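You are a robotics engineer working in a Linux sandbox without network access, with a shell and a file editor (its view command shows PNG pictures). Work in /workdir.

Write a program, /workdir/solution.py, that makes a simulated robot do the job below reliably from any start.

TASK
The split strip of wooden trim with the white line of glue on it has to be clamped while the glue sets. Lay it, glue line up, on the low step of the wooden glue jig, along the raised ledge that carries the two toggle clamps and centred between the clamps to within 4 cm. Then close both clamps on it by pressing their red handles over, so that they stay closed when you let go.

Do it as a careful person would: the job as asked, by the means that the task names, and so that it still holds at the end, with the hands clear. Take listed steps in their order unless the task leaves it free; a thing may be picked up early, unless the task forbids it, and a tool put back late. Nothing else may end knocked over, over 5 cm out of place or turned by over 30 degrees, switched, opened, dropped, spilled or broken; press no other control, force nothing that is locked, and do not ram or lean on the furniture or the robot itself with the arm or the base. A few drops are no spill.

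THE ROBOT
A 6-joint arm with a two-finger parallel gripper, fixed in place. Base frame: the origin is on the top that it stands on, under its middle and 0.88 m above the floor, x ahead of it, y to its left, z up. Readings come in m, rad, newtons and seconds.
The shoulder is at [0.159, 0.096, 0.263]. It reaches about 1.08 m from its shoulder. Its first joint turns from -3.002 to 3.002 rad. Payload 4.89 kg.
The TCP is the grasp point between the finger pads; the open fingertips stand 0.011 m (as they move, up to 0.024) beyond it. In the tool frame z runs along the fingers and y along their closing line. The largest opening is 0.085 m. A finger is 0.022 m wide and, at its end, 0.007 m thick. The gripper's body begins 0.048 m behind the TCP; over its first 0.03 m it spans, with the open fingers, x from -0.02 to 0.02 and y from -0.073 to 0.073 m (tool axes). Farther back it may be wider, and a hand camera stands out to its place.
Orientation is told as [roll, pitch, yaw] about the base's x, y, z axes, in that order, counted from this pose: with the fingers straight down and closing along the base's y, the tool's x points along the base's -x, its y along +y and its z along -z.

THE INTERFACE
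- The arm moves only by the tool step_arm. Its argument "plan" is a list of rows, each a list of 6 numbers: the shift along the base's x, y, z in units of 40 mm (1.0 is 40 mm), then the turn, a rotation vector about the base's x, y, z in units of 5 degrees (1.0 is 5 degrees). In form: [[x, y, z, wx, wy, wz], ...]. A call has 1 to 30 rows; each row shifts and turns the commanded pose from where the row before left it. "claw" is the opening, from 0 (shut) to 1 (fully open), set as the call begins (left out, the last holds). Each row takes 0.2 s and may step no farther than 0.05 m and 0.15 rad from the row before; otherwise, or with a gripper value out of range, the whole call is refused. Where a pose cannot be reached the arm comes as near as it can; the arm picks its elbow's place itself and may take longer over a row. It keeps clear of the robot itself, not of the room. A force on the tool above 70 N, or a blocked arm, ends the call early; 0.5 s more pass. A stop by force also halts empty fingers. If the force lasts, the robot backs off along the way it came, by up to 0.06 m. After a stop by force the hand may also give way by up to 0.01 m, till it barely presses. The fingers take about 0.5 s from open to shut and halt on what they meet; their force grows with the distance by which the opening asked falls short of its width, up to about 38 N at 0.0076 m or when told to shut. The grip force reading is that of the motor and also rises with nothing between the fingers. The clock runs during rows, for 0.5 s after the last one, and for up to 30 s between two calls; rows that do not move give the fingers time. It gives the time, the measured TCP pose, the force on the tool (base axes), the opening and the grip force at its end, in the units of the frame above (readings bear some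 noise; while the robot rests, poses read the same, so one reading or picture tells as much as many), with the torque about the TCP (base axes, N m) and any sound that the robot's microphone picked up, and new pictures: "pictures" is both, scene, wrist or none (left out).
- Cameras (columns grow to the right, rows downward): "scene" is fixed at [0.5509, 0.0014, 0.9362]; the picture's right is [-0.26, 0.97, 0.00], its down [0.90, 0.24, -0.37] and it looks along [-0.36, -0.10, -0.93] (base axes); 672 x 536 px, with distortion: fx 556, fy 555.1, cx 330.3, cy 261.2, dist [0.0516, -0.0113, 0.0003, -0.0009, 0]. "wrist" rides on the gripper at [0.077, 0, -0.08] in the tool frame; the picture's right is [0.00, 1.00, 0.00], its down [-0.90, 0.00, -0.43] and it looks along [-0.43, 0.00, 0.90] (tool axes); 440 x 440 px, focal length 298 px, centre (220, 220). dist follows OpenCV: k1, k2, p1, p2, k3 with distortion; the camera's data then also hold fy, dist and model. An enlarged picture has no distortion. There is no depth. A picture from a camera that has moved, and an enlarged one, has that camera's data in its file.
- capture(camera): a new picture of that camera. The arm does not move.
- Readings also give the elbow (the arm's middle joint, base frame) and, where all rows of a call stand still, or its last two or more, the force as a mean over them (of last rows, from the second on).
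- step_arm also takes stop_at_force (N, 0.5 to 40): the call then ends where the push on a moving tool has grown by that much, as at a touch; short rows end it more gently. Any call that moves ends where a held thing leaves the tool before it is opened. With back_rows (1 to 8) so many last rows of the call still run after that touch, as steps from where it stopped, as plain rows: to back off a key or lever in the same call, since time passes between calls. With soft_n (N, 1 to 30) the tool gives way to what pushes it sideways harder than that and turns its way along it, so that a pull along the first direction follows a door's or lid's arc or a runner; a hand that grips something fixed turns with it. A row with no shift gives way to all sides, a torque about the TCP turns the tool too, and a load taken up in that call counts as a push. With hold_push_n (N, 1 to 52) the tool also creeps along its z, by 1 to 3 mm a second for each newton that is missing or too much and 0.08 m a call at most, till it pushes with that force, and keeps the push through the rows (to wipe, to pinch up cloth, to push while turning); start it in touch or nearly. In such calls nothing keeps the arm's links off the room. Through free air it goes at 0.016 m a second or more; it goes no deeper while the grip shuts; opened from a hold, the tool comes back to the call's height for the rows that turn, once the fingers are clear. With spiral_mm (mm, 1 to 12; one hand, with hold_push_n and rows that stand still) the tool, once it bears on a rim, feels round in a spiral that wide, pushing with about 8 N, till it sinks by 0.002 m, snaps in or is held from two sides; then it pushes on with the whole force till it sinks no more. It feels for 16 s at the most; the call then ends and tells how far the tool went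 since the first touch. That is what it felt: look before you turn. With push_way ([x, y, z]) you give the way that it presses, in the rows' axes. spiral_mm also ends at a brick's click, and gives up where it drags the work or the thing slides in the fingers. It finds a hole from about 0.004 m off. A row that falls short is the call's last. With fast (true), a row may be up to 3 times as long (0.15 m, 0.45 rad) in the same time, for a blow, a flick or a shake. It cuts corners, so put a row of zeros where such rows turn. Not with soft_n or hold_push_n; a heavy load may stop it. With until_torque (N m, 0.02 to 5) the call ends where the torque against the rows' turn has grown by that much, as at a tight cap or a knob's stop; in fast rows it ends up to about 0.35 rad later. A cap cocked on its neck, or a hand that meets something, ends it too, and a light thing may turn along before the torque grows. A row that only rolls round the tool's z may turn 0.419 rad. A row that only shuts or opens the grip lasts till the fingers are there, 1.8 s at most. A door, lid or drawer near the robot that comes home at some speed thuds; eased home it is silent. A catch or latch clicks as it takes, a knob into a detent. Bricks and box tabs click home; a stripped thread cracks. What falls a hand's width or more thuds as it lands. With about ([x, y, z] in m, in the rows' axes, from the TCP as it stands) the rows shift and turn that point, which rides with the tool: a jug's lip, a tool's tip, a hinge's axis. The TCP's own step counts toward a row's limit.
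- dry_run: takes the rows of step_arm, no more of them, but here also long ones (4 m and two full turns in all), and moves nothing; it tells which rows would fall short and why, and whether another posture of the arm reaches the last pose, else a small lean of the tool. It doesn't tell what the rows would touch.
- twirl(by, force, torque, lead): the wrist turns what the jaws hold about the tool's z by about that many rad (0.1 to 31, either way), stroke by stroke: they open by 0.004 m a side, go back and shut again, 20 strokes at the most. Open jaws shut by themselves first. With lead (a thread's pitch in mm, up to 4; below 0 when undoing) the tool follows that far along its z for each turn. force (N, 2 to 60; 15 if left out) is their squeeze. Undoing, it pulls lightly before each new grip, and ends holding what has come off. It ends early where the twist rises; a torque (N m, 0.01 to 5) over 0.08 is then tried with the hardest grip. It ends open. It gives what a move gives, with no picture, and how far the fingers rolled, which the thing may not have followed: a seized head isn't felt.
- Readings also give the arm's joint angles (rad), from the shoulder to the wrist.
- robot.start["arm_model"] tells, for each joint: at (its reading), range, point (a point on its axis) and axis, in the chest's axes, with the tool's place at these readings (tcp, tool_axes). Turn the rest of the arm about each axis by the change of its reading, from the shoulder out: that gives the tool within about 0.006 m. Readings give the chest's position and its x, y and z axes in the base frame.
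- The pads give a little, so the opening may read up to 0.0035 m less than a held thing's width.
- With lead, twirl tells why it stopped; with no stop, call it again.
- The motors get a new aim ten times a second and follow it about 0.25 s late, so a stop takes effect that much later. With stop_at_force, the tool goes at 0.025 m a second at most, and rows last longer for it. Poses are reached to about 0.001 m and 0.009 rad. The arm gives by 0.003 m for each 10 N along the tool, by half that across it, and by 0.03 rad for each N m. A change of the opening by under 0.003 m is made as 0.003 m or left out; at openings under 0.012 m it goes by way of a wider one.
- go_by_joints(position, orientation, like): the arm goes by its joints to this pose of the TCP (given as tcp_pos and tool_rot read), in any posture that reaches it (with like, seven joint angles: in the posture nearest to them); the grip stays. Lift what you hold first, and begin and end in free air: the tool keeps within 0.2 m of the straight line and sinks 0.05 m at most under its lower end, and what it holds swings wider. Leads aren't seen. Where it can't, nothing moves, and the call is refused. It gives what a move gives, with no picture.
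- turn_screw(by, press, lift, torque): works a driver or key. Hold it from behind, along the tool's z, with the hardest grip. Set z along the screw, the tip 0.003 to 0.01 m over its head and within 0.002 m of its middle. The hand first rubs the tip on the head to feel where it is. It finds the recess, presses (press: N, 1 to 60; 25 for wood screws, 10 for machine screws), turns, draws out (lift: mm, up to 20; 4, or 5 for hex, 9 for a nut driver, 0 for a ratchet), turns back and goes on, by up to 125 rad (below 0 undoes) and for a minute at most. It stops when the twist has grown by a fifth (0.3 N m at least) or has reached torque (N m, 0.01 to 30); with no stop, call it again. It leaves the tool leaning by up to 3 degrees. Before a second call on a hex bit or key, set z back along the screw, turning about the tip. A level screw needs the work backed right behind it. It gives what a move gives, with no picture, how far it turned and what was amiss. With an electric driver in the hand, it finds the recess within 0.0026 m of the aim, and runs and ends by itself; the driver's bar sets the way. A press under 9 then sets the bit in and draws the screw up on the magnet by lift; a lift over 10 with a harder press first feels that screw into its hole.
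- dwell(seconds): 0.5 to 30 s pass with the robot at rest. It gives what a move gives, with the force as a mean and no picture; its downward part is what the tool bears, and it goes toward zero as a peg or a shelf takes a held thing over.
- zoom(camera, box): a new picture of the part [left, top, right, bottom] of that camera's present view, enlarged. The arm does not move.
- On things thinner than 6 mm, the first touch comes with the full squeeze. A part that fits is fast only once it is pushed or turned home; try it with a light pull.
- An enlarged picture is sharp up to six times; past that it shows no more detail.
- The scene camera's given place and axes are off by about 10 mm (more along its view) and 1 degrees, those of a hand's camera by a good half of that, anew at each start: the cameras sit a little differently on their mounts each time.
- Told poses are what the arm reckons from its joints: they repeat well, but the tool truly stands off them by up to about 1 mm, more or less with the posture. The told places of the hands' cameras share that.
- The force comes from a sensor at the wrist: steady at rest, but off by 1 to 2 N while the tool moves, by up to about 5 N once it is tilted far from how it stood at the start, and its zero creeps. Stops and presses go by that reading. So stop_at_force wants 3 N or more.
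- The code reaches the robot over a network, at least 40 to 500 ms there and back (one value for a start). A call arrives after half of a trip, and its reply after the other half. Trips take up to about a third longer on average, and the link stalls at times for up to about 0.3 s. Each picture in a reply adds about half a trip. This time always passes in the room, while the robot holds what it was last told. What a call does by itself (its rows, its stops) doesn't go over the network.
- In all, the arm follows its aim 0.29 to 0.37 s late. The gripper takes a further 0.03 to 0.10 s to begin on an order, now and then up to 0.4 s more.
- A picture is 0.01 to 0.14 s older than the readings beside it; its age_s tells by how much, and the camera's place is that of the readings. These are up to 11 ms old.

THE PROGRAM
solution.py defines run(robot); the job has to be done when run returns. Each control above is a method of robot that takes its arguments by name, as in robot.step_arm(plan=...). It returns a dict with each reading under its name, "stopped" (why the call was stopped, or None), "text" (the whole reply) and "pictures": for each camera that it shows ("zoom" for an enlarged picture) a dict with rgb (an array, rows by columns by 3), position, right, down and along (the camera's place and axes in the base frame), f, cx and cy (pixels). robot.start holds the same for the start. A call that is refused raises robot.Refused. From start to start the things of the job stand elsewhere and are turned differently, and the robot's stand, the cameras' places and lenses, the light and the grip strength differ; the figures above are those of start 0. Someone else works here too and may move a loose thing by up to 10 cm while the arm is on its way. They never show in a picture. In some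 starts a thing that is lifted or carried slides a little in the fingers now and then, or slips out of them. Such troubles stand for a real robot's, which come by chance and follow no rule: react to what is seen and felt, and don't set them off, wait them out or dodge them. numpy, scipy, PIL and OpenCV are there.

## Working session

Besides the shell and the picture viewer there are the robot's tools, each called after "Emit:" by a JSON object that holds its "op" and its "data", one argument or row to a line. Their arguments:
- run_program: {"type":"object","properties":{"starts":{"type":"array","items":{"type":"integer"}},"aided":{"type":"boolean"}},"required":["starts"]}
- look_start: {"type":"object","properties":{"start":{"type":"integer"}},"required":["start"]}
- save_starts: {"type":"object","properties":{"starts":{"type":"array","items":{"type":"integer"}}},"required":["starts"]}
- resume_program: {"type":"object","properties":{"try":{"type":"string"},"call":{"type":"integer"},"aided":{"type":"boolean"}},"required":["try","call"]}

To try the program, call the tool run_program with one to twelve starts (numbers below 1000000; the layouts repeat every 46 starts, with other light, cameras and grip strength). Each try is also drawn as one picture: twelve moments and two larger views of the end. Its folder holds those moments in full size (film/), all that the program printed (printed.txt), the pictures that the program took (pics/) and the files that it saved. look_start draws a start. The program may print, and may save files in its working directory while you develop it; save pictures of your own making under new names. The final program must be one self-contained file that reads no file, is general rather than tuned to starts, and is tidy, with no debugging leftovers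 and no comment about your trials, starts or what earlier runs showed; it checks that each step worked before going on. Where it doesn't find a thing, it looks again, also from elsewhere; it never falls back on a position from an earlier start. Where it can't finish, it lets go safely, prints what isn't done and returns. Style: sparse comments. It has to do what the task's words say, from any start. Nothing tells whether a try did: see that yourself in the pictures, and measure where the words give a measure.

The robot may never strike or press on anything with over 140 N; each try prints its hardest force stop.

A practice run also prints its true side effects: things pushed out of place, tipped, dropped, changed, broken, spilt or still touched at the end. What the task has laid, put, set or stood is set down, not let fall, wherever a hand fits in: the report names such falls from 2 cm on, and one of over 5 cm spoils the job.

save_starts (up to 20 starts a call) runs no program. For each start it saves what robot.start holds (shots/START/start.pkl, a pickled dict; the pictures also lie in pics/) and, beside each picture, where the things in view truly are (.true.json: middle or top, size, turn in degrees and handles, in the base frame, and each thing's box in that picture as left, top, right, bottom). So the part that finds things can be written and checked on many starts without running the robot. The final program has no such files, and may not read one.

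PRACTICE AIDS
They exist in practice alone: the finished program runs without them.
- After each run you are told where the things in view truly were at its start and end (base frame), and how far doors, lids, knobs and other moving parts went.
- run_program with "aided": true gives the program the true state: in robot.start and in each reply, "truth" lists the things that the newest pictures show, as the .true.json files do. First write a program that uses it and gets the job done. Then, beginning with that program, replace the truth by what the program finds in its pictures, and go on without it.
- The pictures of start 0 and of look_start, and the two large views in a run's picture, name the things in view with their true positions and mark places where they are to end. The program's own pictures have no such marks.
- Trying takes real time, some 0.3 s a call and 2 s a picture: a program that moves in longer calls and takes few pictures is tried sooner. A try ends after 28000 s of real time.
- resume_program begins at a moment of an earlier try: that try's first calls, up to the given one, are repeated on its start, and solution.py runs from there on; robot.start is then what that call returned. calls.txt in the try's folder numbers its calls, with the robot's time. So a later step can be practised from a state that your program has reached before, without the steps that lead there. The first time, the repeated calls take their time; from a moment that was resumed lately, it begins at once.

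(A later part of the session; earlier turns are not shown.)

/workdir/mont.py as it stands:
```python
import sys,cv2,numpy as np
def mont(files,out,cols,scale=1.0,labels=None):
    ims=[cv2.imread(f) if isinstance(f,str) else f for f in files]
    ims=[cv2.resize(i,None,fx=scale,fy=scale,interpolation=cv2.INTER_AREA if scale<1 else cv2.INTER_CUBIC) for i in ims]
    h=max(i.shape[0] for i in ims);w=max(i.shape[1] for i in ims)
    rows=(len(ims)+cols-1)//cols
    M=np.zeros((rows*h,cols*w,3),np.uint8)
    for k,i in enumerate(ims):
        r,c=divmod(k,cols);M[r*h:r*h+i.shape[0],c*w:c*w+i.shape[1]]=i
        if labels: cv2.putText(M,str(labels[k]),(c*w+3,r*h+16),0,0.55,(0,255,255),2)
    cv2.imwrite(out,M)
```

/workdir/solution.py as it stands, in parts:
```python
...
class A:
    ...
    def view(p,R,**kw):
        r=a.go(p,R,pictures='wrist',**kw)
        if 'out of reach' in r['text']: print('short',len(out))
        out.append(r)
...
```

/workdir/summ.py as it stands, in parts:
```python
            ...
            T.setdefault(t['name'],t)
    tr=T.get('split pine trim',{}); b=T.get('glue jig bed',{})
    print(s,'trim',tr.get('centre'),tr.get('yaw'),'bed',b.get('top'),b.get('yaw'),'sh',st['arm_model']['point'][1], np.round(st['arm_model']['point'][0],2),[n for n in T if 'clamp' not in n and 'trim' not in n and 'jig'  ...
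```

View /tmp/a.png

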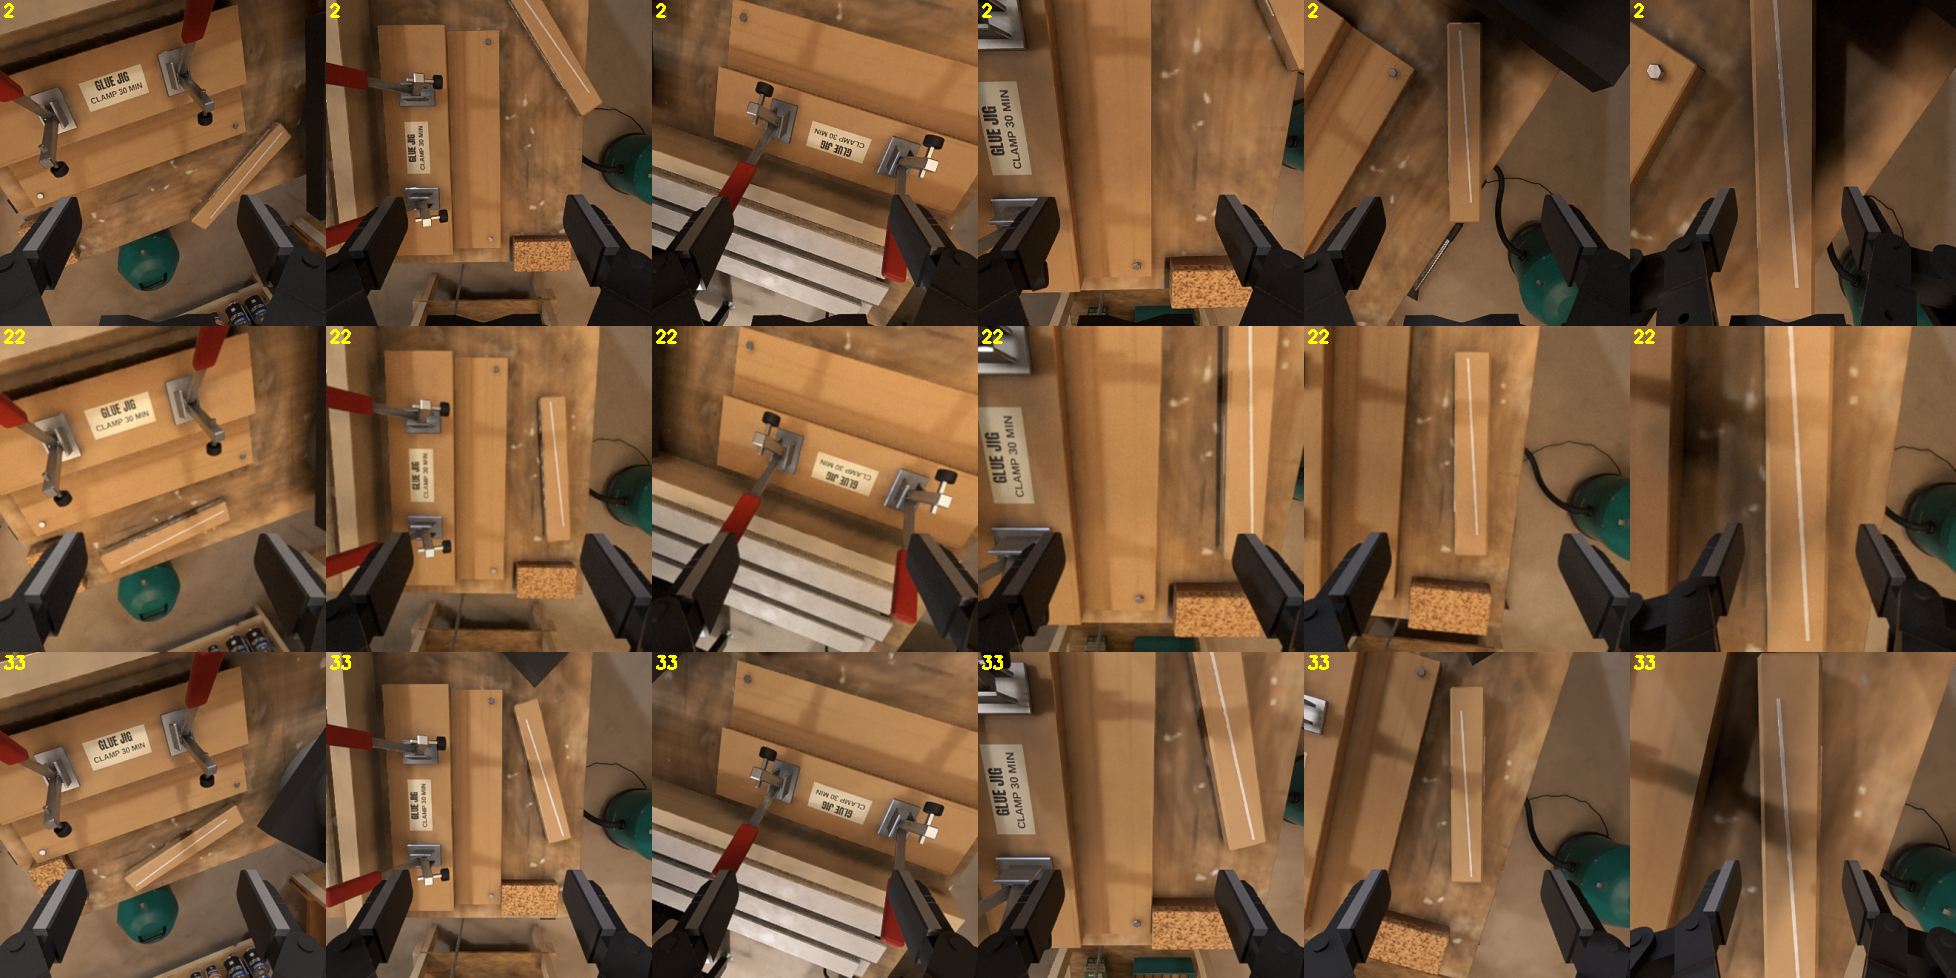

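```bash
cd /workdir; cat > vis.py <<'E'
import cv2
import numpy as np
from scipy import ndimage
from scipy.optimize import least_squares
from scipy.spatial.transform import Rotation

UP = np.array([0.0, 0.0, 1.0])
STEP_TOP, LEDGE_TOP = 0.018, 0.040
LABEL_V, LABEL_SIZE = -0.090, np.array([0.090, 0.040])
BOLTS = np.array([[-0.18, 0.035, 0.0205], [0.18, 0.035, 0.0205]])
CLAMPS = (0.09, -0.09)
PIVOT_V, PIVOT_Z = -0.080, 0.066
OPEN, SHUT = np.radians(-29.0), np.radians(51.0)
GLUE_LENGTH = 0.22


class Frame:
    """A level frame on the bench."""

    def __init__(self, x, y, yaw):
        self.origin, self.yaw = np.array([x, y, 0.0]), yaw
        self.axes = Rotation.from_euler("z", yaw).as_matrix()

    def to_base(self, p):
        return np.asarray(p, float) @ self.axes.T + self.origin

    def to_local(self, p):
        return (np.asarray(p, float) - self.origin) @ self.axes

    def moved(self, u, v, turn=0.0):
        return Frame(*self.to_base([u, v, 0])[:2], self.yaw + turn)


class View:
    """A picture with its camera; mount is a correction of the camera's pose in its own axes."""

    def __init__(self, picture, mount=np.zeros(6)):
        self.picture = picture
        told = np.column_stack([picture[k] for k in ("right", "down", "along")])
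        told = Rotation.from_matrix(told).as_matrix()
        self.position = np.asarray(picture["position"]) + told @ mount[:3]
        self.axes = told @ Rotation.from_rotvec(mount[3:]).as_matrix()

    def pixels(self, points):
        c = self.picture
        p = (np.asarray(points, float) - self.position) @ self.axes
        depth = np.maximum(p[..., 2], 1e-3)
        x, y = np.clip(p[..., 0] / depth, -1.5, 1.5), np.clip(p[..., 1] / depth, -1.5, 1.5)
        k1, k2, p1, p2, k3 = c.get("dist", np.zeros(5))
        r2 = x * x + y * y
        gain = 1 + r2 * (k1 + r2 * (k2 + r2 * k3))
        x, y = (x * gain + 2 * p1 * x * y + p2 * (r2 + 2 * x * x),
                y * gain + 2 * p2 * x * y + p1 * (r2 + 2 * y * y))
        return np.stack([c["cx"] - 0.5 + c["f"] * x, c["cy"] - 0.5 + c.get("fy", c["f"]) * y], -1)

    def colours(self, points):
        uv = self.pixels(points).astype(np.float32)
        return cv2.remap(self.picture["rgb"].astype(np.float32), uv[..., 0], uv[..., 1], cv2.INTER_LINEAR)

    def plan(self, frame, z, half, pitch):
        """The picture laid out on a level patch: its colours and the points that they belong to."""
        u, v = np.meshgrid(*(np.arange(-h, h + pitch / 2, pitch) for h in half))
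        points = frame.to_base(np.stack([u, v, np.full_like(u, z)], -1))
        return self.colours(points), points


def paleness(rgb):
    return np.log((rgb[..., 2] + 8) / (rgb[..., 0] + 8))


def is_red(rgb):
    return (rgb[..., 0] > 1.9 * rgb[..., 1] + 8) & (rgb[..., 0] > 1.9 * rgb[..., 2]) & (rgb[..., 1] < 1.6 * rgb[..., 2] + 8)


def handle_point(jig, u, angle, radius):
    return jig.to_base([u, PIVOT_V + radius * np.sin(angle), PIVOT_Z + radius * np.cos(angle)])


def handle_redness(view, jig, u, angle):
    points = np.array([[handle_point(jig, u + du, angle, r) for r in np.linspace(0.095, 0.14, 10)]
                       for du in (-0.004, 0.0, 0.004)])
    return is_red(view.colours(points)).mean()


def find_labels(view, around, half):
    pitch = 0.0015
    rgb, points = view.plan(around, LEDGE_TOP, half, pitch)
    pale = cv2.GaussianBlur(paleness(rgb), (0, 0), 0.8)
    pale[rgb.max(-1) < 25] = -2
    found = []
    for level in np.arange(-1.0, 0.05, 0.05):
        mask = cv2.morphologyEx((pale > level).astype(np.uint8), cv2.MORPH_OPEN, np.ones((2, 2)), anchor=(0, 0)) if 0 else (pale > level).astype(np.uint8)
        for contour in cv2.findContours(mask, cv2.RETR_LIST, cv2.CHAIN_APPROX_SIMPLE)[0]:
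            area = cv2.contourArea(contour)
            if not 0.6 < area * pitch ** 2 / LABEL_SIZE.prod() < 1.4:
                continue
            (col, row), (a, b), angle = cv2.minAreaRect(contour)
            if a < b:
                a, b, angle = b, a, angle + 90
            misfit = np.abs(np.array([a + 1, b + 1]) * pitch / LABEL_SIZE - 1).max()
            if misfit < 0.2 and area > 0.82 * a * b:
                centre = around.to_base([col * pitch - half[0], row * pitch - half[1], 0])
                found.append((1 - area / (a * b) + 0.3 * misfit, Frame(*centre[:2], around.yaw + np.radians(angle))))
    return [label for _, label in sorted(found, key=lambda f: f[0])]


def label_corners(view, label):
    """Sharpens a label's outline; gives its corners on the ledge, or None."""
    signs = np.array([[1, 1], [-1, 1], [-1, -1], [1, -1]])
    corners = label.to_base(np.column_stack([signs * LABEL_SIZE / 2, np.full(4, LEDGE_TOP)]))
    for reach in (0.006, 0.004):
        across = np.linspace(-reach, reach, 41)
        lines = []
        for a, b in zip(corners, np.roll(corners, -1, 0)):
            out = np.cross(b - a, UP) / np.linalg.norm(b - a)
            along = np.linspace(0.12, 0.88, 24)
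            feet = a + along[:, None] * (b - a)
            blue = view.colours(feet[:, None] + across[:, None] * out)[..., 2]
            fall = -ndimage.gaussian_filter(blue, (1.0, 2.0), order=(0, 1), mode="nearest")
            weight = np.maximum(fall - 0.6 * fall.max(1, keepdims=True), 0) + 1e-9
            edge = weight @ across / weight.sum(1)
            fit = np.polyfit(along, edge, 1)
            if np.std(edge - np.polyval(fit, along)) > 0.0007:
                return None
            ends = np.array([a + fit[1] * out, b + fit.sum() * out])
            lines.append(np.cross([*ends[0, :2], 1], [*ends[1, :2], 1]))
        meet = np.cross(np.roll(lines, 1, 0), lines)
        corners = np.column_stack([meet[:, :2] / meet[:, 2:], np.full(4, LEDGE_TOP)])
    return corners


def jig_from_corners(corners):
    along = corners[0] - corners[1] + corners[3] - corners[2]
    return Frame(*corners.mean(0)[:2], np.arctan2(along[1], along[0])).moved(0, -LABEL_V)


def find_jig(view):
    """The jig's rough place: a label with a red handle beside it."""
    best, most = None, 0.6
    for label in find_labels(view, Frame(0.2, 0.0, 0.0), (0.8, 0.8))[:12]:
        for turn in (0.0, np.pi):
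            corners = label_corners(view, label.moved(0, 0, turn))
            jig = label.moved(0, 0, turn).moved(0, -LABEL_V) if corners is None else jig_from_corners(corners)
            score = sum(max(handle_redness(view, jig, u + du, OPEN) for du in (-0.006, 0, 0.006)) for u in CLAMPS)
            if score > most + 0.1:
                best, most = jig, score
    return best


def find_bolt(view, jig, bolt):
    pitch = 0.0005
    rgb, points = view.plan(jig.moved(*bolt[:2]), bolt[2], (0.017, 0.017), pitch)
    pale = cv2.GaussianBlur(paleness(rgb), (0, 0), 1.0)
    pale -= np.median(pale)
    blob = cv2.GaussianBlur(pale, (0, 0), 5)[14:-14, 14:-14]
    row, col = np.add(np.unravel_index(blob.argmax(), blob.shape), 14)
    parts = ndimage.label(pale > 0.5 * blob.max())[0]
    head = ndimage.binary_fill_holes(parts == parts[row, col])
    if blob.max() < 0.15 or not 0.6e-4 < head.sum() * pitch ** 2 < 2.6e-4 or points[head].std(0).max() > 0.0055:
        return None
    return points[head].mean(0)


def jig_marks(view, jig):
    """Pairs of a point on the jig (its own frame) and the pixel at which it is seen."""
    for label in find_labels(view, jig.moved(0, LABEL_V), (0.09, 0.065))[:3]:
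        off = (label.yaw - jig.yaw + np.pi / 2) % np.pi - np.pi / 2
        corners = label_corners(view, Frame(*label.origin[:2], jig.yaw + off))
        if corners is None or abs(off) > 0.2:
            continue
        marks = [([su * LABEL_SIZE[0] / 2, LABEL_V + sv * LABEL_SIZE[1] / 2, LEDGE_TOP], view.pixels(c))
                 for (su, sv), c in zip(((1, 1), (-1, 1), (-1, -1), (1, -1)), corners)]
        for bolt in BOLTS:
            seen = find_bolt(view, jig_from_corners(corners), bolt)
            if seen is not None:
                marks.append((bolt, view.pixels(seen)))
        return np.array([m[0] for m in marks]), np.array([m[1] for m in marks])
    return None


def fit_jig(sightings, jig):
    """The jig's place and the hand camera's mounting error that agree best with all pictures."""
    spread = np.array([0.004] * 3 + [0.008] * 3)

    def errors(x):
        rows = [x[3:9] / spread, x[9:] / 0.0005]
        for picture, marks, pixels in sightings:
            marks = marks.copy()
            marks[:4, :2] += x[9] * np.sign(marks[:4, :2] - [0, LABEL_V])
            rows.append((View(picture, x[3:9]).pixels(Frame(*x[:3]).to_base(marks)) - pixels).ravel() / 0.5)
        return np.concatenate(rows)

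    fit = least_squares(errors, np.r_[jig.origin[:2], jig.yaw, np.zeros(7)], loss="soft_l1", f_scale=2.0, x_scale=0.003)
    return Frame(*fit.x[:3]), fit.x[3:9], 0.5 * np.sqrt(np.mean(fit.fun[7:] ** 2)),fit.x[9]
E
cat > data.py <<'E'
import json,pickle,numpy as np
from vis import Frame
def truth(s):
    T={}
    for c in ('scene','wrist'):
        for t in json.load(open(f'shots/{s%46}/pics/000_{c}.true.json'))['things']: T.setdefault(t['name'],t)
    return T
def tjig(s):
    b=truth(s)['glue jig bed'];return Frame(*b['top'][:2],np.radians(b['yaw']+180))
def start(s): return pickle.load(open(f'shots/{s}/start.pkl','rb'))
S=[1,2,4,6,8,11,14,18,22,24,33,45]
def outs(s): return pickle.load(open(f'runs/009_start{s}/out.pkl','rb'))
def wrap(a): return (a+np.pi)%(2*np.pi)-np.pi
E
cat > t1.py <<'E'
from vis import *;from data import *;import time
t=time.time()
for s in range(46):
    st=start(s);J=tjig(s);r=[]
    for c in('scene','wrist'):
        j=find_jig(View(st['pictures'][c]))
        r.append('-' if j is None else '%.0f %.0f %.1f'%(*(J.to_local(j.origin)[:2]*1000),np.degrees(wrap(j.yaw-J.yaw))))
    print(s,r,end='; ')
print(time.time()-t)
for s in S:
    J=tjig(s);j=find_jig(View(start(s)['pictures']['scene']))
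    sig=[]
    for r in outs(s)[:4]:
        p=r['pictures']['wrist'];m=jig_marks(View(p),j)
        if m: sig.append((p,*m))
    j,mount,rms,g=fit_jig(sig,j)
    print(s,[len(x[1]) for x in sig],np.round(J.to_local(j.origin)[:2]*1000,1),np.degrees(wrap(j.yaw-J.yaw)).round(2),(mount*1000).round(1),round(rms,2),round(g*1000,2),sig[0][0]['f'])
E
python3 t1.py
```

```text
0 ['-10 1 0.4', '2 -4 -0.3']; 1 ['3 1 0.3', '3 -1 0.7']; 2 ['17 -19 0.1', '-']; 3 ['16 -8 -0.6', '3 -2 0.2']; 4 ['5 -11 0.4', '-1 1 -0.7']; 5 ['5 13 0.0', '-']; 6 ['-', '1 4 0.9']; 7 ['16 4 -1.7', '6 4 -0.6']; 8 ['7 5 -0.6', '-']; 9 ['4 -20 -0.8', '-']; 10 ['-9 -7 0.7', '-']; 11 ['8 -9 1.0', '-']; 12 ['5 -21 0.7', '-5 -2 -0.1']; 13 ['-6 1 -0.5', '-']; 14 ['-7 -2 -1.3', '-2 -2 1.1']; 15 ['2 -16 0.1', '-']; 16 ['2 -3 0.7', '-']; 17 ['-9 4 1.1', '-']; 18 ['9 6 0.0', '0 -3 0.0']; 19 ['-9 -25 0.0', '2 8 -0.1']; 20 ['-5 -8 -0.3', '-']; 21 ['-12 34 0.4', '0 2 -0.4']; 22 ['-2 -4 -0.1', '-']; 23 ['-9 -22 0.1', '-']; 24 ['-0 -14 -0.3', '-']; 25 ['15 14 0.5', '-10 4 -0.1']; 26 ['18 -10 0.2', '-']; 27 ['-', '5 -7 0.6']; 28 ['-5 -4 -0.5', '-']; 29 ['-0 -1 -0.1', '-13 8 0.2']; 30 ['-18 -8 0.6', '-10 2 0.6']; 31 ['-', '5 -6 -0.2']; 32 ['-0 -24 -0.0', '-']; 33 ['9 -13 -0.4', '6 -3 0.1']; 34 ['-5 -4 -0.4', '5 0 -0.5']; 35 ['-1 4 -0.3', '-12 11 0.0']; 36 ['-13 2 -0.9', '-1 1 -0.7']; 37 ['-16 14 -0.9', '-3 3 0.8']; 38 ['-2 10 0.3', '-']; 39 ['-22 -5 -0.4', '-']; 40 ['-7 -2 0.6', '-1 -1 0.0']; 41 ['1 1 0.5', '-']; 42 ['-11 12 0.1', '-']; 43 ['-', '10 -4 0.1']; 44 ['-4 -0 -0.4', '-3 5 0.6']; 45 ['13 1 -1.3', '-']; 28.24986219406128
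1 [6, 6, 5, 5] [-0.   0.8] 0.35 [  3.7   0.8 -10.8   6.8 -12.9  -3.8] 0.24 0.06 297.7
2 [6, 6, 5, 5] [0.2 0.7] -0.03 [ 2.3  4.9 -2.6 -2.4  2.7 12.2] 0.36 0.08 297.7
4 [6, 6, 5, 5] [-0.6  0.5] 0.02 [ -1.8  -4.6  -2.9 -16.2   3.5  -5.9] 0.18 0.12 297.7Traceback (most recent call last):
  File "/workdir/t1.py", line 14, in <module>
    p=r['pictures']['wrist'];m=jig_marks(View(p),j)
                               ~~~~~~~~~^^^^^^^^^^^
  File "/workdir/vis.py", line 166, in jig_marks
    for label in find_labels(view, jig.moved(0, LABEL_V), (0.09, 0.065))[:3]:
                                   ^^^^^^^^^
AttributeError: 'NoneType' object has no attribute 'moved'
```

```bash
cd /workdir; cat > t1.py <<'E'
from vis import *;from data import *;import time
cal={}
for s in S:
    J=tjig(s);j=J.moved(0.015,-0.02,0.02)
    sig=[]
    for r in outs(s)[:4]:
        p=r['pictures']['wrist'];m=jig_marks(View(p),j)
        if m: sig.append((p,*m))
    j,mount,rms,g=fit_jig(sig,j)
    cal[s]=(j,mount)
    print(s,[len(x[1]) for x in sig],np.round(J.to_local(j.origin)[:2]*1000,1),np.degrees(wrap(j.yaw-J.yaw)).round(2),(mount*1000).round(1),round(rms,2),round(g*1000,2),sig[0][0]['f'])
pickle.dump(cal,open('cal.pkl','wb'))
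from mont import *
L=[]
for s in S:
    t=[x for x in outs(s)[4]['truth'] if 'trim' in x['name']][0]
    F=Frame(*t['centre'][:2],np.radians(t['yaw']))
    im,_=View(outs(s)[4]['pictures']['wrist'],cal[s][1]).plan(F,0.022,(0.15,0.035),0.0004)
    im=im[::-1,:,::-1].astype(np.uint8).copy()
    for x in(-0.13,0.13):
        for y in (-0.022,0.022): cv2.drawMarker(im,(int(round((x+.15)/.0004)),int(round((y+.035)/.0004))),(0,255,0),0,9,1)
    L.append(im)
mont(L,'/tmp/a.png',2,1,S)
E
python3 t1.py
```

```text
1 [6, 6, 5, 5] [-0.   0.8] 0.35 [  3.8   0.8 -10.8   6.8 -12.9  -3.8] 0.24 0.06 297.7
2 [6, 6, 5, 5] [0.2 0.7] -0.02 [ 2.3  4.9 -2.6 -2.4  2.7 12.1] 0.36 0.08 297.7
4 [6, 6, 5, 5] [-0.7  0.5] 0.03 [ -1.8  -4.6  -2.9 -16.2   3.5  -5.9] 0.18 0.12 297.7
6 [6, 6, 5, 5] [ 0.2 -0. ] 0.07 [ -2.5   0.5 -10.6  -3.   -5.3  13.8] 0.23 0.19 297.7
8 [6, 6, 5] [0.2 0.4] 0.17 [ 3.6  2.8 -4.3  1.2  3.6 -2.6] 0.14 0.19 297.7
11 [6, 6, 5, 5] [-0.5  0.2] 0.0 [ 2.5  0.5 -5.4  1.8  5.4  3.2] 0.2 0.07 297.7
14 [6, 6, 5] [-0.3  1. ] 0.82 [ 0.7 -3.3  7.5  1.8  2.3  5.7] 0.19 0.14 297.7
18 [6, 6, 5] [-0.4  0.5] 0.24 [ 3.9  0.1  0.  -1.4  1.3 -8.3] 0.18 0.11 297.7
22 [6, 6, 5, 5] [ 0.6 -1. ] -0.12 [-3.2  1.3  5.3  5.8 -7.4 -3. ] 0.22 0.33 297.7
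24 [6, 6, 5, 5] [-0.9  0.4] 0.08 [  1.8  -0.5 -12.5  -0.1   7.1   7.2] 0.19 0.11 297.7
33 [6, 6, 5, 5] [0.1 1.1] 0.53 [ 1.5 -8.9 -6.2 -8.8 -1.  -8.6] 0.36 0.1 297.7
45 [6, 6, 5, 5] [-0.4 -0.2] 0.16 [  1.2   1.8  -3.7 -12.   -2.1   5.4] 0.21 0.13 297.7
```

View /tmp/a.png

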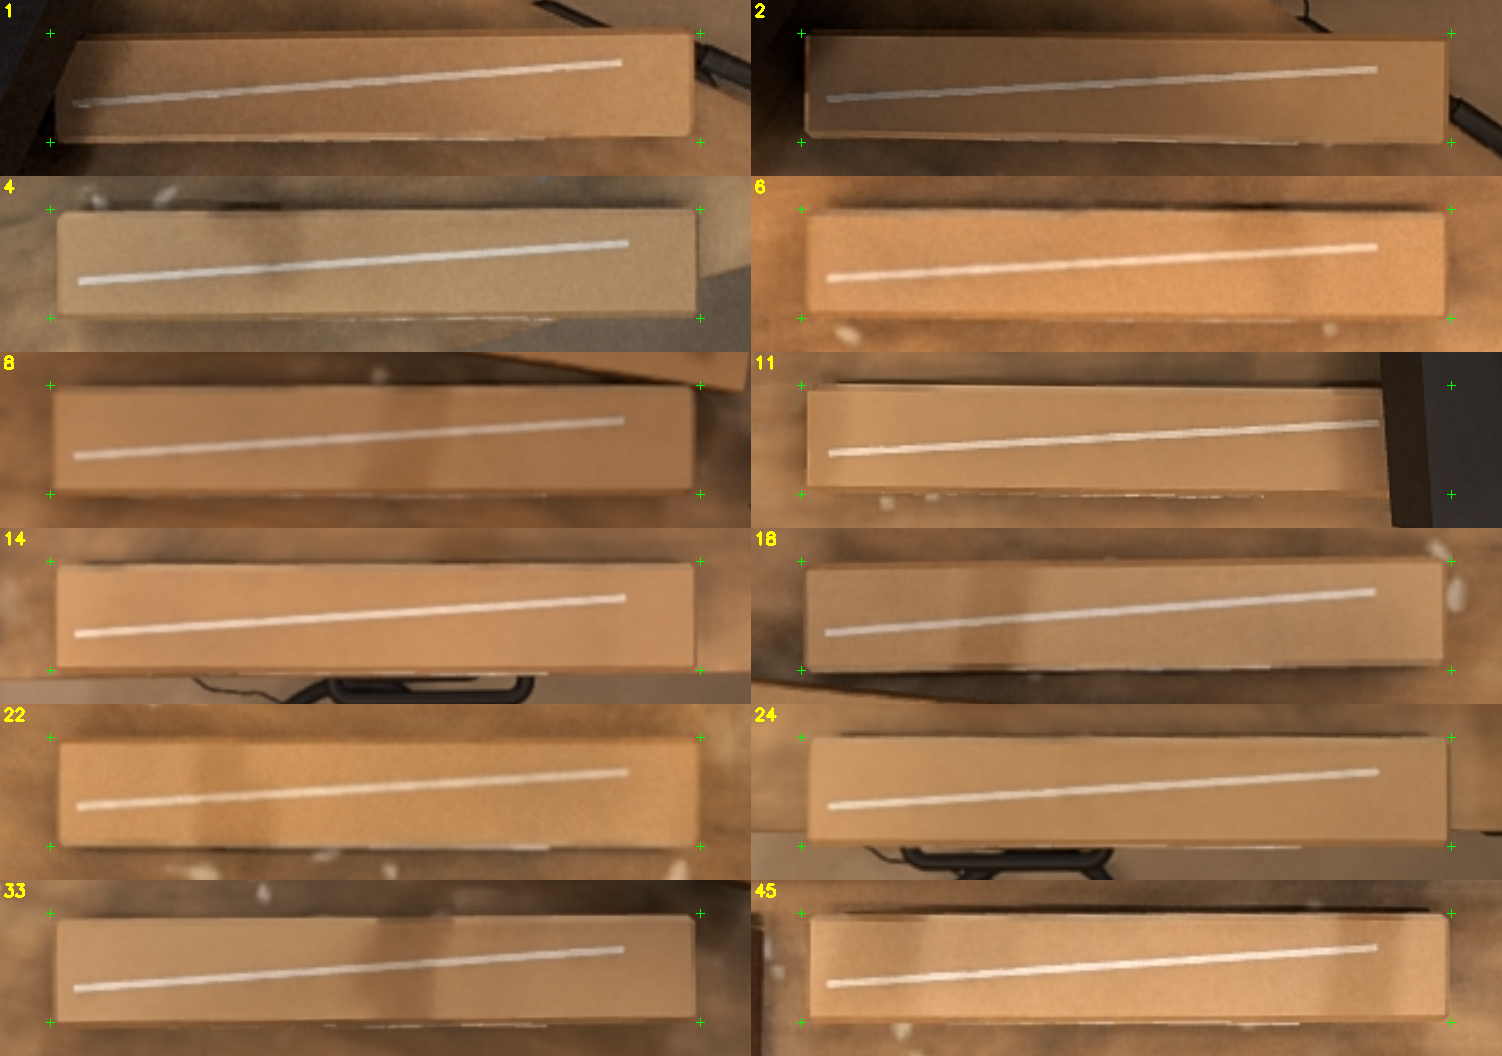

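```bash
cd /workdir; cat >> vis.py <<'E'


GLUE_SKEW, GLUE_SHIFT = 0.06, 0.01
TRIM = np.array([0.26, 0.044, 0.022])


def is_wood(rgb):
    return (rgb[..., 0] > 1.08 * rgb[..., 1]) & (rgb[..., 0] > 1.35 * rgb[..., 2]) & (rgb[..., 1] > 1.08 * rgb[..., 2]) & (rgb[..., 0] > 30)


def trace_glue(view, seed, z):
    """Follows a pale line on wood from a seed frame; gives its frame, the length seen and which ends show."""
    pitch, reach = 0.001, 0.25
    for _ in range(3):
        rgb, points = view.plan(seed, z, (reach, 0.014), pitch)
        rgb = cv2.blur(rgb, (3, 1))
        tone = np.log(rgb + 10)
        cols = np.arange(rgb.shape[1])
        peak = 11 + cv2.GaussianBlur(tone[..., 2], (0, 0), 1.0)[11:18].argmax(0)
        sides = [tone[peak + side * np.arange(6, 9)[:, None], cols].mean(0) for side in (-1, 1)]
        rise = tone[peak, cols] - np.maximum(*sides)
        on = ((rise[:, 2] > 0.16) & (rise[:, 2] > rise[:, 0] + 0.08) & (np.abs(sides[0] - sides[1]).max(1) < 0.25)
              & is_wood(np.exp(sides[0]) - 10) & is_wood(np.exp(sides[1]) - 10))
        if on.sum() < 30:
            return None
        on = ndimage.binary_opening(on & (rise[:, 2] > 0.5 * np.median(rise[on, 2])), np.ones(6))
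        span = int(1.15 * GLUE_LENGTH / pitch)
        first = np.convolve(on, np.ones(span), "valid").argmax()
        runs, count = ndimage.label(on)
        kept = [k for k in range(1, count + 1) if (runs[first:first + span] == k).sum() >= 20]
        cols = np.flatnonzero(np.isin(runs, kept))
        if len(cols) < 30:
            return None
        rows = peak[cols] + np.arange(-4, 5)[:, None]
        blue = rgb[rows, cols, 2]
        weight = np.maximum(blue - 0.5 * (blue.max(0) + np.exp(np.maximum(*sides)[cols, 2]) - 10), 0) + 1e-9
        offset = ((weight * rows).sum(0) / weight.sum(0) - 14) * pitch
        along = cols * pitch - reach
        slope, shift = np.polyfit(along, offset, 1)
        middle = 0.5 * (along[0] + along[-1])
        seed = seed.moved(middle, shift + slope * middle, np.arctan(slope))
    if np.std(offset - shift - slope * along) > 0.0007:
        return None
    ends = []
    for end, way in ((cols[0], -1), (cols[-1], 1)):
        beyond = tone[12:17, np.clip(end + way * 4, 0, len(on) - 1)].mean(0)
        ends.append(np.abs(beyond - 0.5 * (sides[0][end] + sides[1][end])).max() < 0.25)
    return Glue(seed, along[-1] - along[0], len(cols) * pitch, ends)


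class Glue:
    def __init__(self, frame, span, seen, ends):
        self.frame, self.span, self.seen, self.ends = frame, span, seen, ends


def find_glue(view, around, half, z):
    pitch = 0.001
    rgb, points = view.plan(around, z, half, pitch)
    blue = cv2.GaussianBlur(np.log(rgb[..., 2] + 10), (0, 0), 1.0)
    disc = cv2.getStructuringElement(cv2.MORPH_ELLIPSE, (11, 11))
    ridge = (cv2.morphologyEx(blue, cv2.MORPH_TOPHAT, disc) > 0.2) & is_wood(cv2.medianBlur(rgb.astype(np.uint8), 15).astype(float))
    parts, _ = ndimage.label(ridge, np.ones((3, 3)))
    seeds = []
    for k, box in enumerate(ndimage.find_objects(parts), 1):
        xy = points[box][parts[box] == k][:, :2]
        if len(xy) > 60:
            spread, axes = np.linalg.eigh(np.cov(xy.T))
            if spread[1] > 0.009 ** 2 and spread[0] < 0.003 ** 2:
                seeds.append((spread[1], Frame(*xy.mean(0), np.arctan2(axes[1, 1], axes[0, 1]))))
    lines = [trace_glue(view, seed, z) for _, seed in sorted(seeds, key=lambda s: -s[0])[:15]]
    lines = [g for g in lines if g and g.seen > 0.07 and g.span < 1.25 * GLUE_LENGTH]
    return sorted(lines, key=lambda g: -g.seen)
E
cat > t2.py <<'E'
from vis import *;from data import *;import time
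cal=pickle.load(open('cal.pkl','rb'))
def rep(gl,t):
    F=Frame(*t['centre'][:2],np.radians(t['yaw']));o=[];last=None
    for g in gl:
        l=F.to_local(g.frame.origin)*1000;a=np.degrees((g.frame.yaw-F.yaw+np.pi/2)%np.pi-np.pi/2)
        if last is not None and np.abs(l-last).max()<3: continue
        last=l
        o.append('%.0f,%.1f,%.1f sp%.0f sn%.0f %s'%(l[0],l[1],a,g.span*1000,g.seen*1000,''.join('E' if e else '-' for e in g.ends)))
    return ' & '.join(o)
t0=time.time()
for s in range(46):
    st=start(s)
    print(s,' | '.join(rep(find_glue(View(st['pictures'][c]),tjig(s).moved(-0.05,0.08),(0.4,0.3),0.022),truth(s)['split pine trim']) for c in ('scene',)),end=';  ')
print(time.time()-t0)
for s in S:
    o=outs(s);t=[x for x in o[4]['truth'] if 'trim' in x['name']][0]
    print(s,' | '.join(rep(find_glue(View(o[k]['pictures']['wrist'],cal[s][1]),tjig(s).moved(-0.05,0.08),(0.4,0.3),0.022),t) for k in (0,1,4,5)))
E
python3 t2.py
```

```text
0 1,-2.0,3.2 sp222 sn223 EE;  1 -8,3.8,4.2 sp223 sn224 EE;  2 274,-399.2,56.1 sp254 sn240 -- & -5,-25.7,3.5 sp218 sn219 EE;  3 -28,1.1,2.7 sp220 sn221 EE;  4 -13,5.4,4.3 sp224 sn225 EE;  5 -5,13.1,4.2 sp220 sn221 EE;  6 10,6.6,3.1 sp216 sn217 EE;  7 -22,-16.8,2.4 sp223 sn224 EE;  8 -19,-2.0,3.1 sp219 sn220 EE;  9 -6,-21.6,3.4 sp218 sn219 EE;  10 -23,-4.4,4.1 sp220 sn221 EE;  11 -30,8.6,4.1 sp189 sn190 EE;  12 -17,13.3,3.7 sp225 sn226 EE;  13 -4,-0.8,3.0 sp222 sn223 EE;  14 -7,1.7,1.9 sp220 sn221 EE;  15 -7,16.5,3.2 sp220 sn221 EE;  16 -4,6.3,4.1 sp207 sn208 E-;  17 2,1.9,4.7 sp218 sn219 EE;  18 0,5.0,4.1 sp220 sn221 EE;  19 -4,32.5,3.1 sp215 sn216 EE;  20 -14,-11.0,3.7 sp216 sn217 EE;  21 -6,-29.7,3.4 sp217 sn218 EE;  22 -12,-8.2,3.5 sp216 sn217 EE;  23 6,22.3,4.0 sp218 sn219 EE;  24 -13,7.8,3.3 sp212 sn213 E-;  25 2,15.9,4.5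 sp217 sn218 EE;  26 15,-6.2,4.4 sp215 sn216 EE;  27 -68,-17.4,3.9 sp115 sn116 E-;  28 -11,-8.0,2.6 sp215 sn216 EE;  29 -10,1.6,3.9 sp220 sn221 EE;  30 -30,-3.1,4.0 sp220 sn221 EE;  31 20,0.2,2.0 sp162 sn163 E-;  32 -10,-21.4,3.5 sp220 sn221 EE;  33 -16,15.9,3.5 sp219 sn220 EE;  34 2,9.1,3.6 sp204 sn205 E-;  35 -8,-4.1,3.7 sp222 sn223 EE;  36 0,-3.1,3.0 sp218 sn219 EE;  37 -28,9.0,2.6 sp220 sn221 EE;  38 -8,-8.7,3.8 sp220 sn221 EE;  39 -31,-9.3,3.2 sp218 sn219 EE;  40 -2,3.1,4.2 sp220 sn221 EE;  41 -9,-0.1,4.2 sp222 sn223 EE;  42 -3,-13.0,3.5 sp218 sn219 EE;  43 -8,6.6,4.0 sp220 sn221 EE;  44 -13,3.3,3.1 sp221 sn222 EE;  45 -26,0.4,2.5 sp220 sn221 EE;  6.83119010925293
1 -7,1.3,4.5 sp212 sn213 E- | 9,2.6,4.2 sp180 sn181 E- | -4,2.4,4.3 sp204 sn205 EE | -2,1.9,4.2 sp204 sn205 EE
2 -9,1.6,3.1 sp220 sn221 EE | 9,2.8,3.1 sp182 sn183 E- | -10,1.6,3.1 sp220 sn221 EE | -11,-1.7,3.3 sp203 sn204 E-
4 -9,0.1,4.0 sp220 sn221 EE | -9,0.6,3.9 sp220 sn221 EE | -9,0.7,4.0 sp220 sn221 EE | -6,0.7,4.0 sp214 sn215 -E
6 -11,1.1,3.4 sp220 sn221 EE | -10,0.5,3.3 sp220 sn221 EE | -10,0.6,3.3 sp220 sn221 EE | -6,0.9,3.3 sp214 sn215 -E
8 -10,0.5,3.7 sp220 sn221 EE | -10,0.6,3.7 sp220 sn221 EE | -10,0.7,3.7 sp220 sn221 EE | -6,1.3,3.7 sp212 sn207 E-
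11 -9,0.2,3.1 sp220 sn221 EE | -30,-0.4,3.1 sp179 sn180 E- | -9,0.8,3.2 sp220 sn221 E- | -8,1.1,3.1 sp218 sn219 -E
14 -7,-0.0,4.0 sp220 sn221 EE | -7,-0.1,3.8 sp220 sn221 EE | -10,-0.0,3.8 sp220 sn221 EE & -138,-55.2,2.0 sp82 sn72 E- | 1,1.4,3.9 sp206 sn207 -E
18 -11,1.6,4.2 sp220 sn221 EE | -11,1.7,4.1 sp220 sn221 EE | -11,1.4,4.3 sp220 sn221 EE | -9,1.5,4.3 sp216 sn208 E-
22 -9,0.3,3.7 sp221 sn222 EE | -9,0.4,3.6 sp220 sn221 EE | -9,1.1,3.6 sp220 sn221 EE | -6,0.7,3.6 sp215 sn216 E-
24 -9,0.1,3.5 sp220 sn191 EE | -9,0.9,3.6 sp220 sn221 EE | -9,1.1,3.6 sp220 sn221 EE | -5,0.9,3.6 sp213 sn214 -E
33 -9,-0.4,4.7 sp220 sn221 EE | -9,0.3,4.1 sp220 sn221 EE | -10,-0.4,4.1 sp220 sn221 EE | -5,1.1,4.2 sp211 sn185 E-
45 -3,1.3,3.7 sp208 sn209 -E | -9,1.3,3.8 sp220 sn221 EE | -10,0.8,3.8 sp220 sn221 EE | -7,1.0,3.8 sp216 sn217 -E
```

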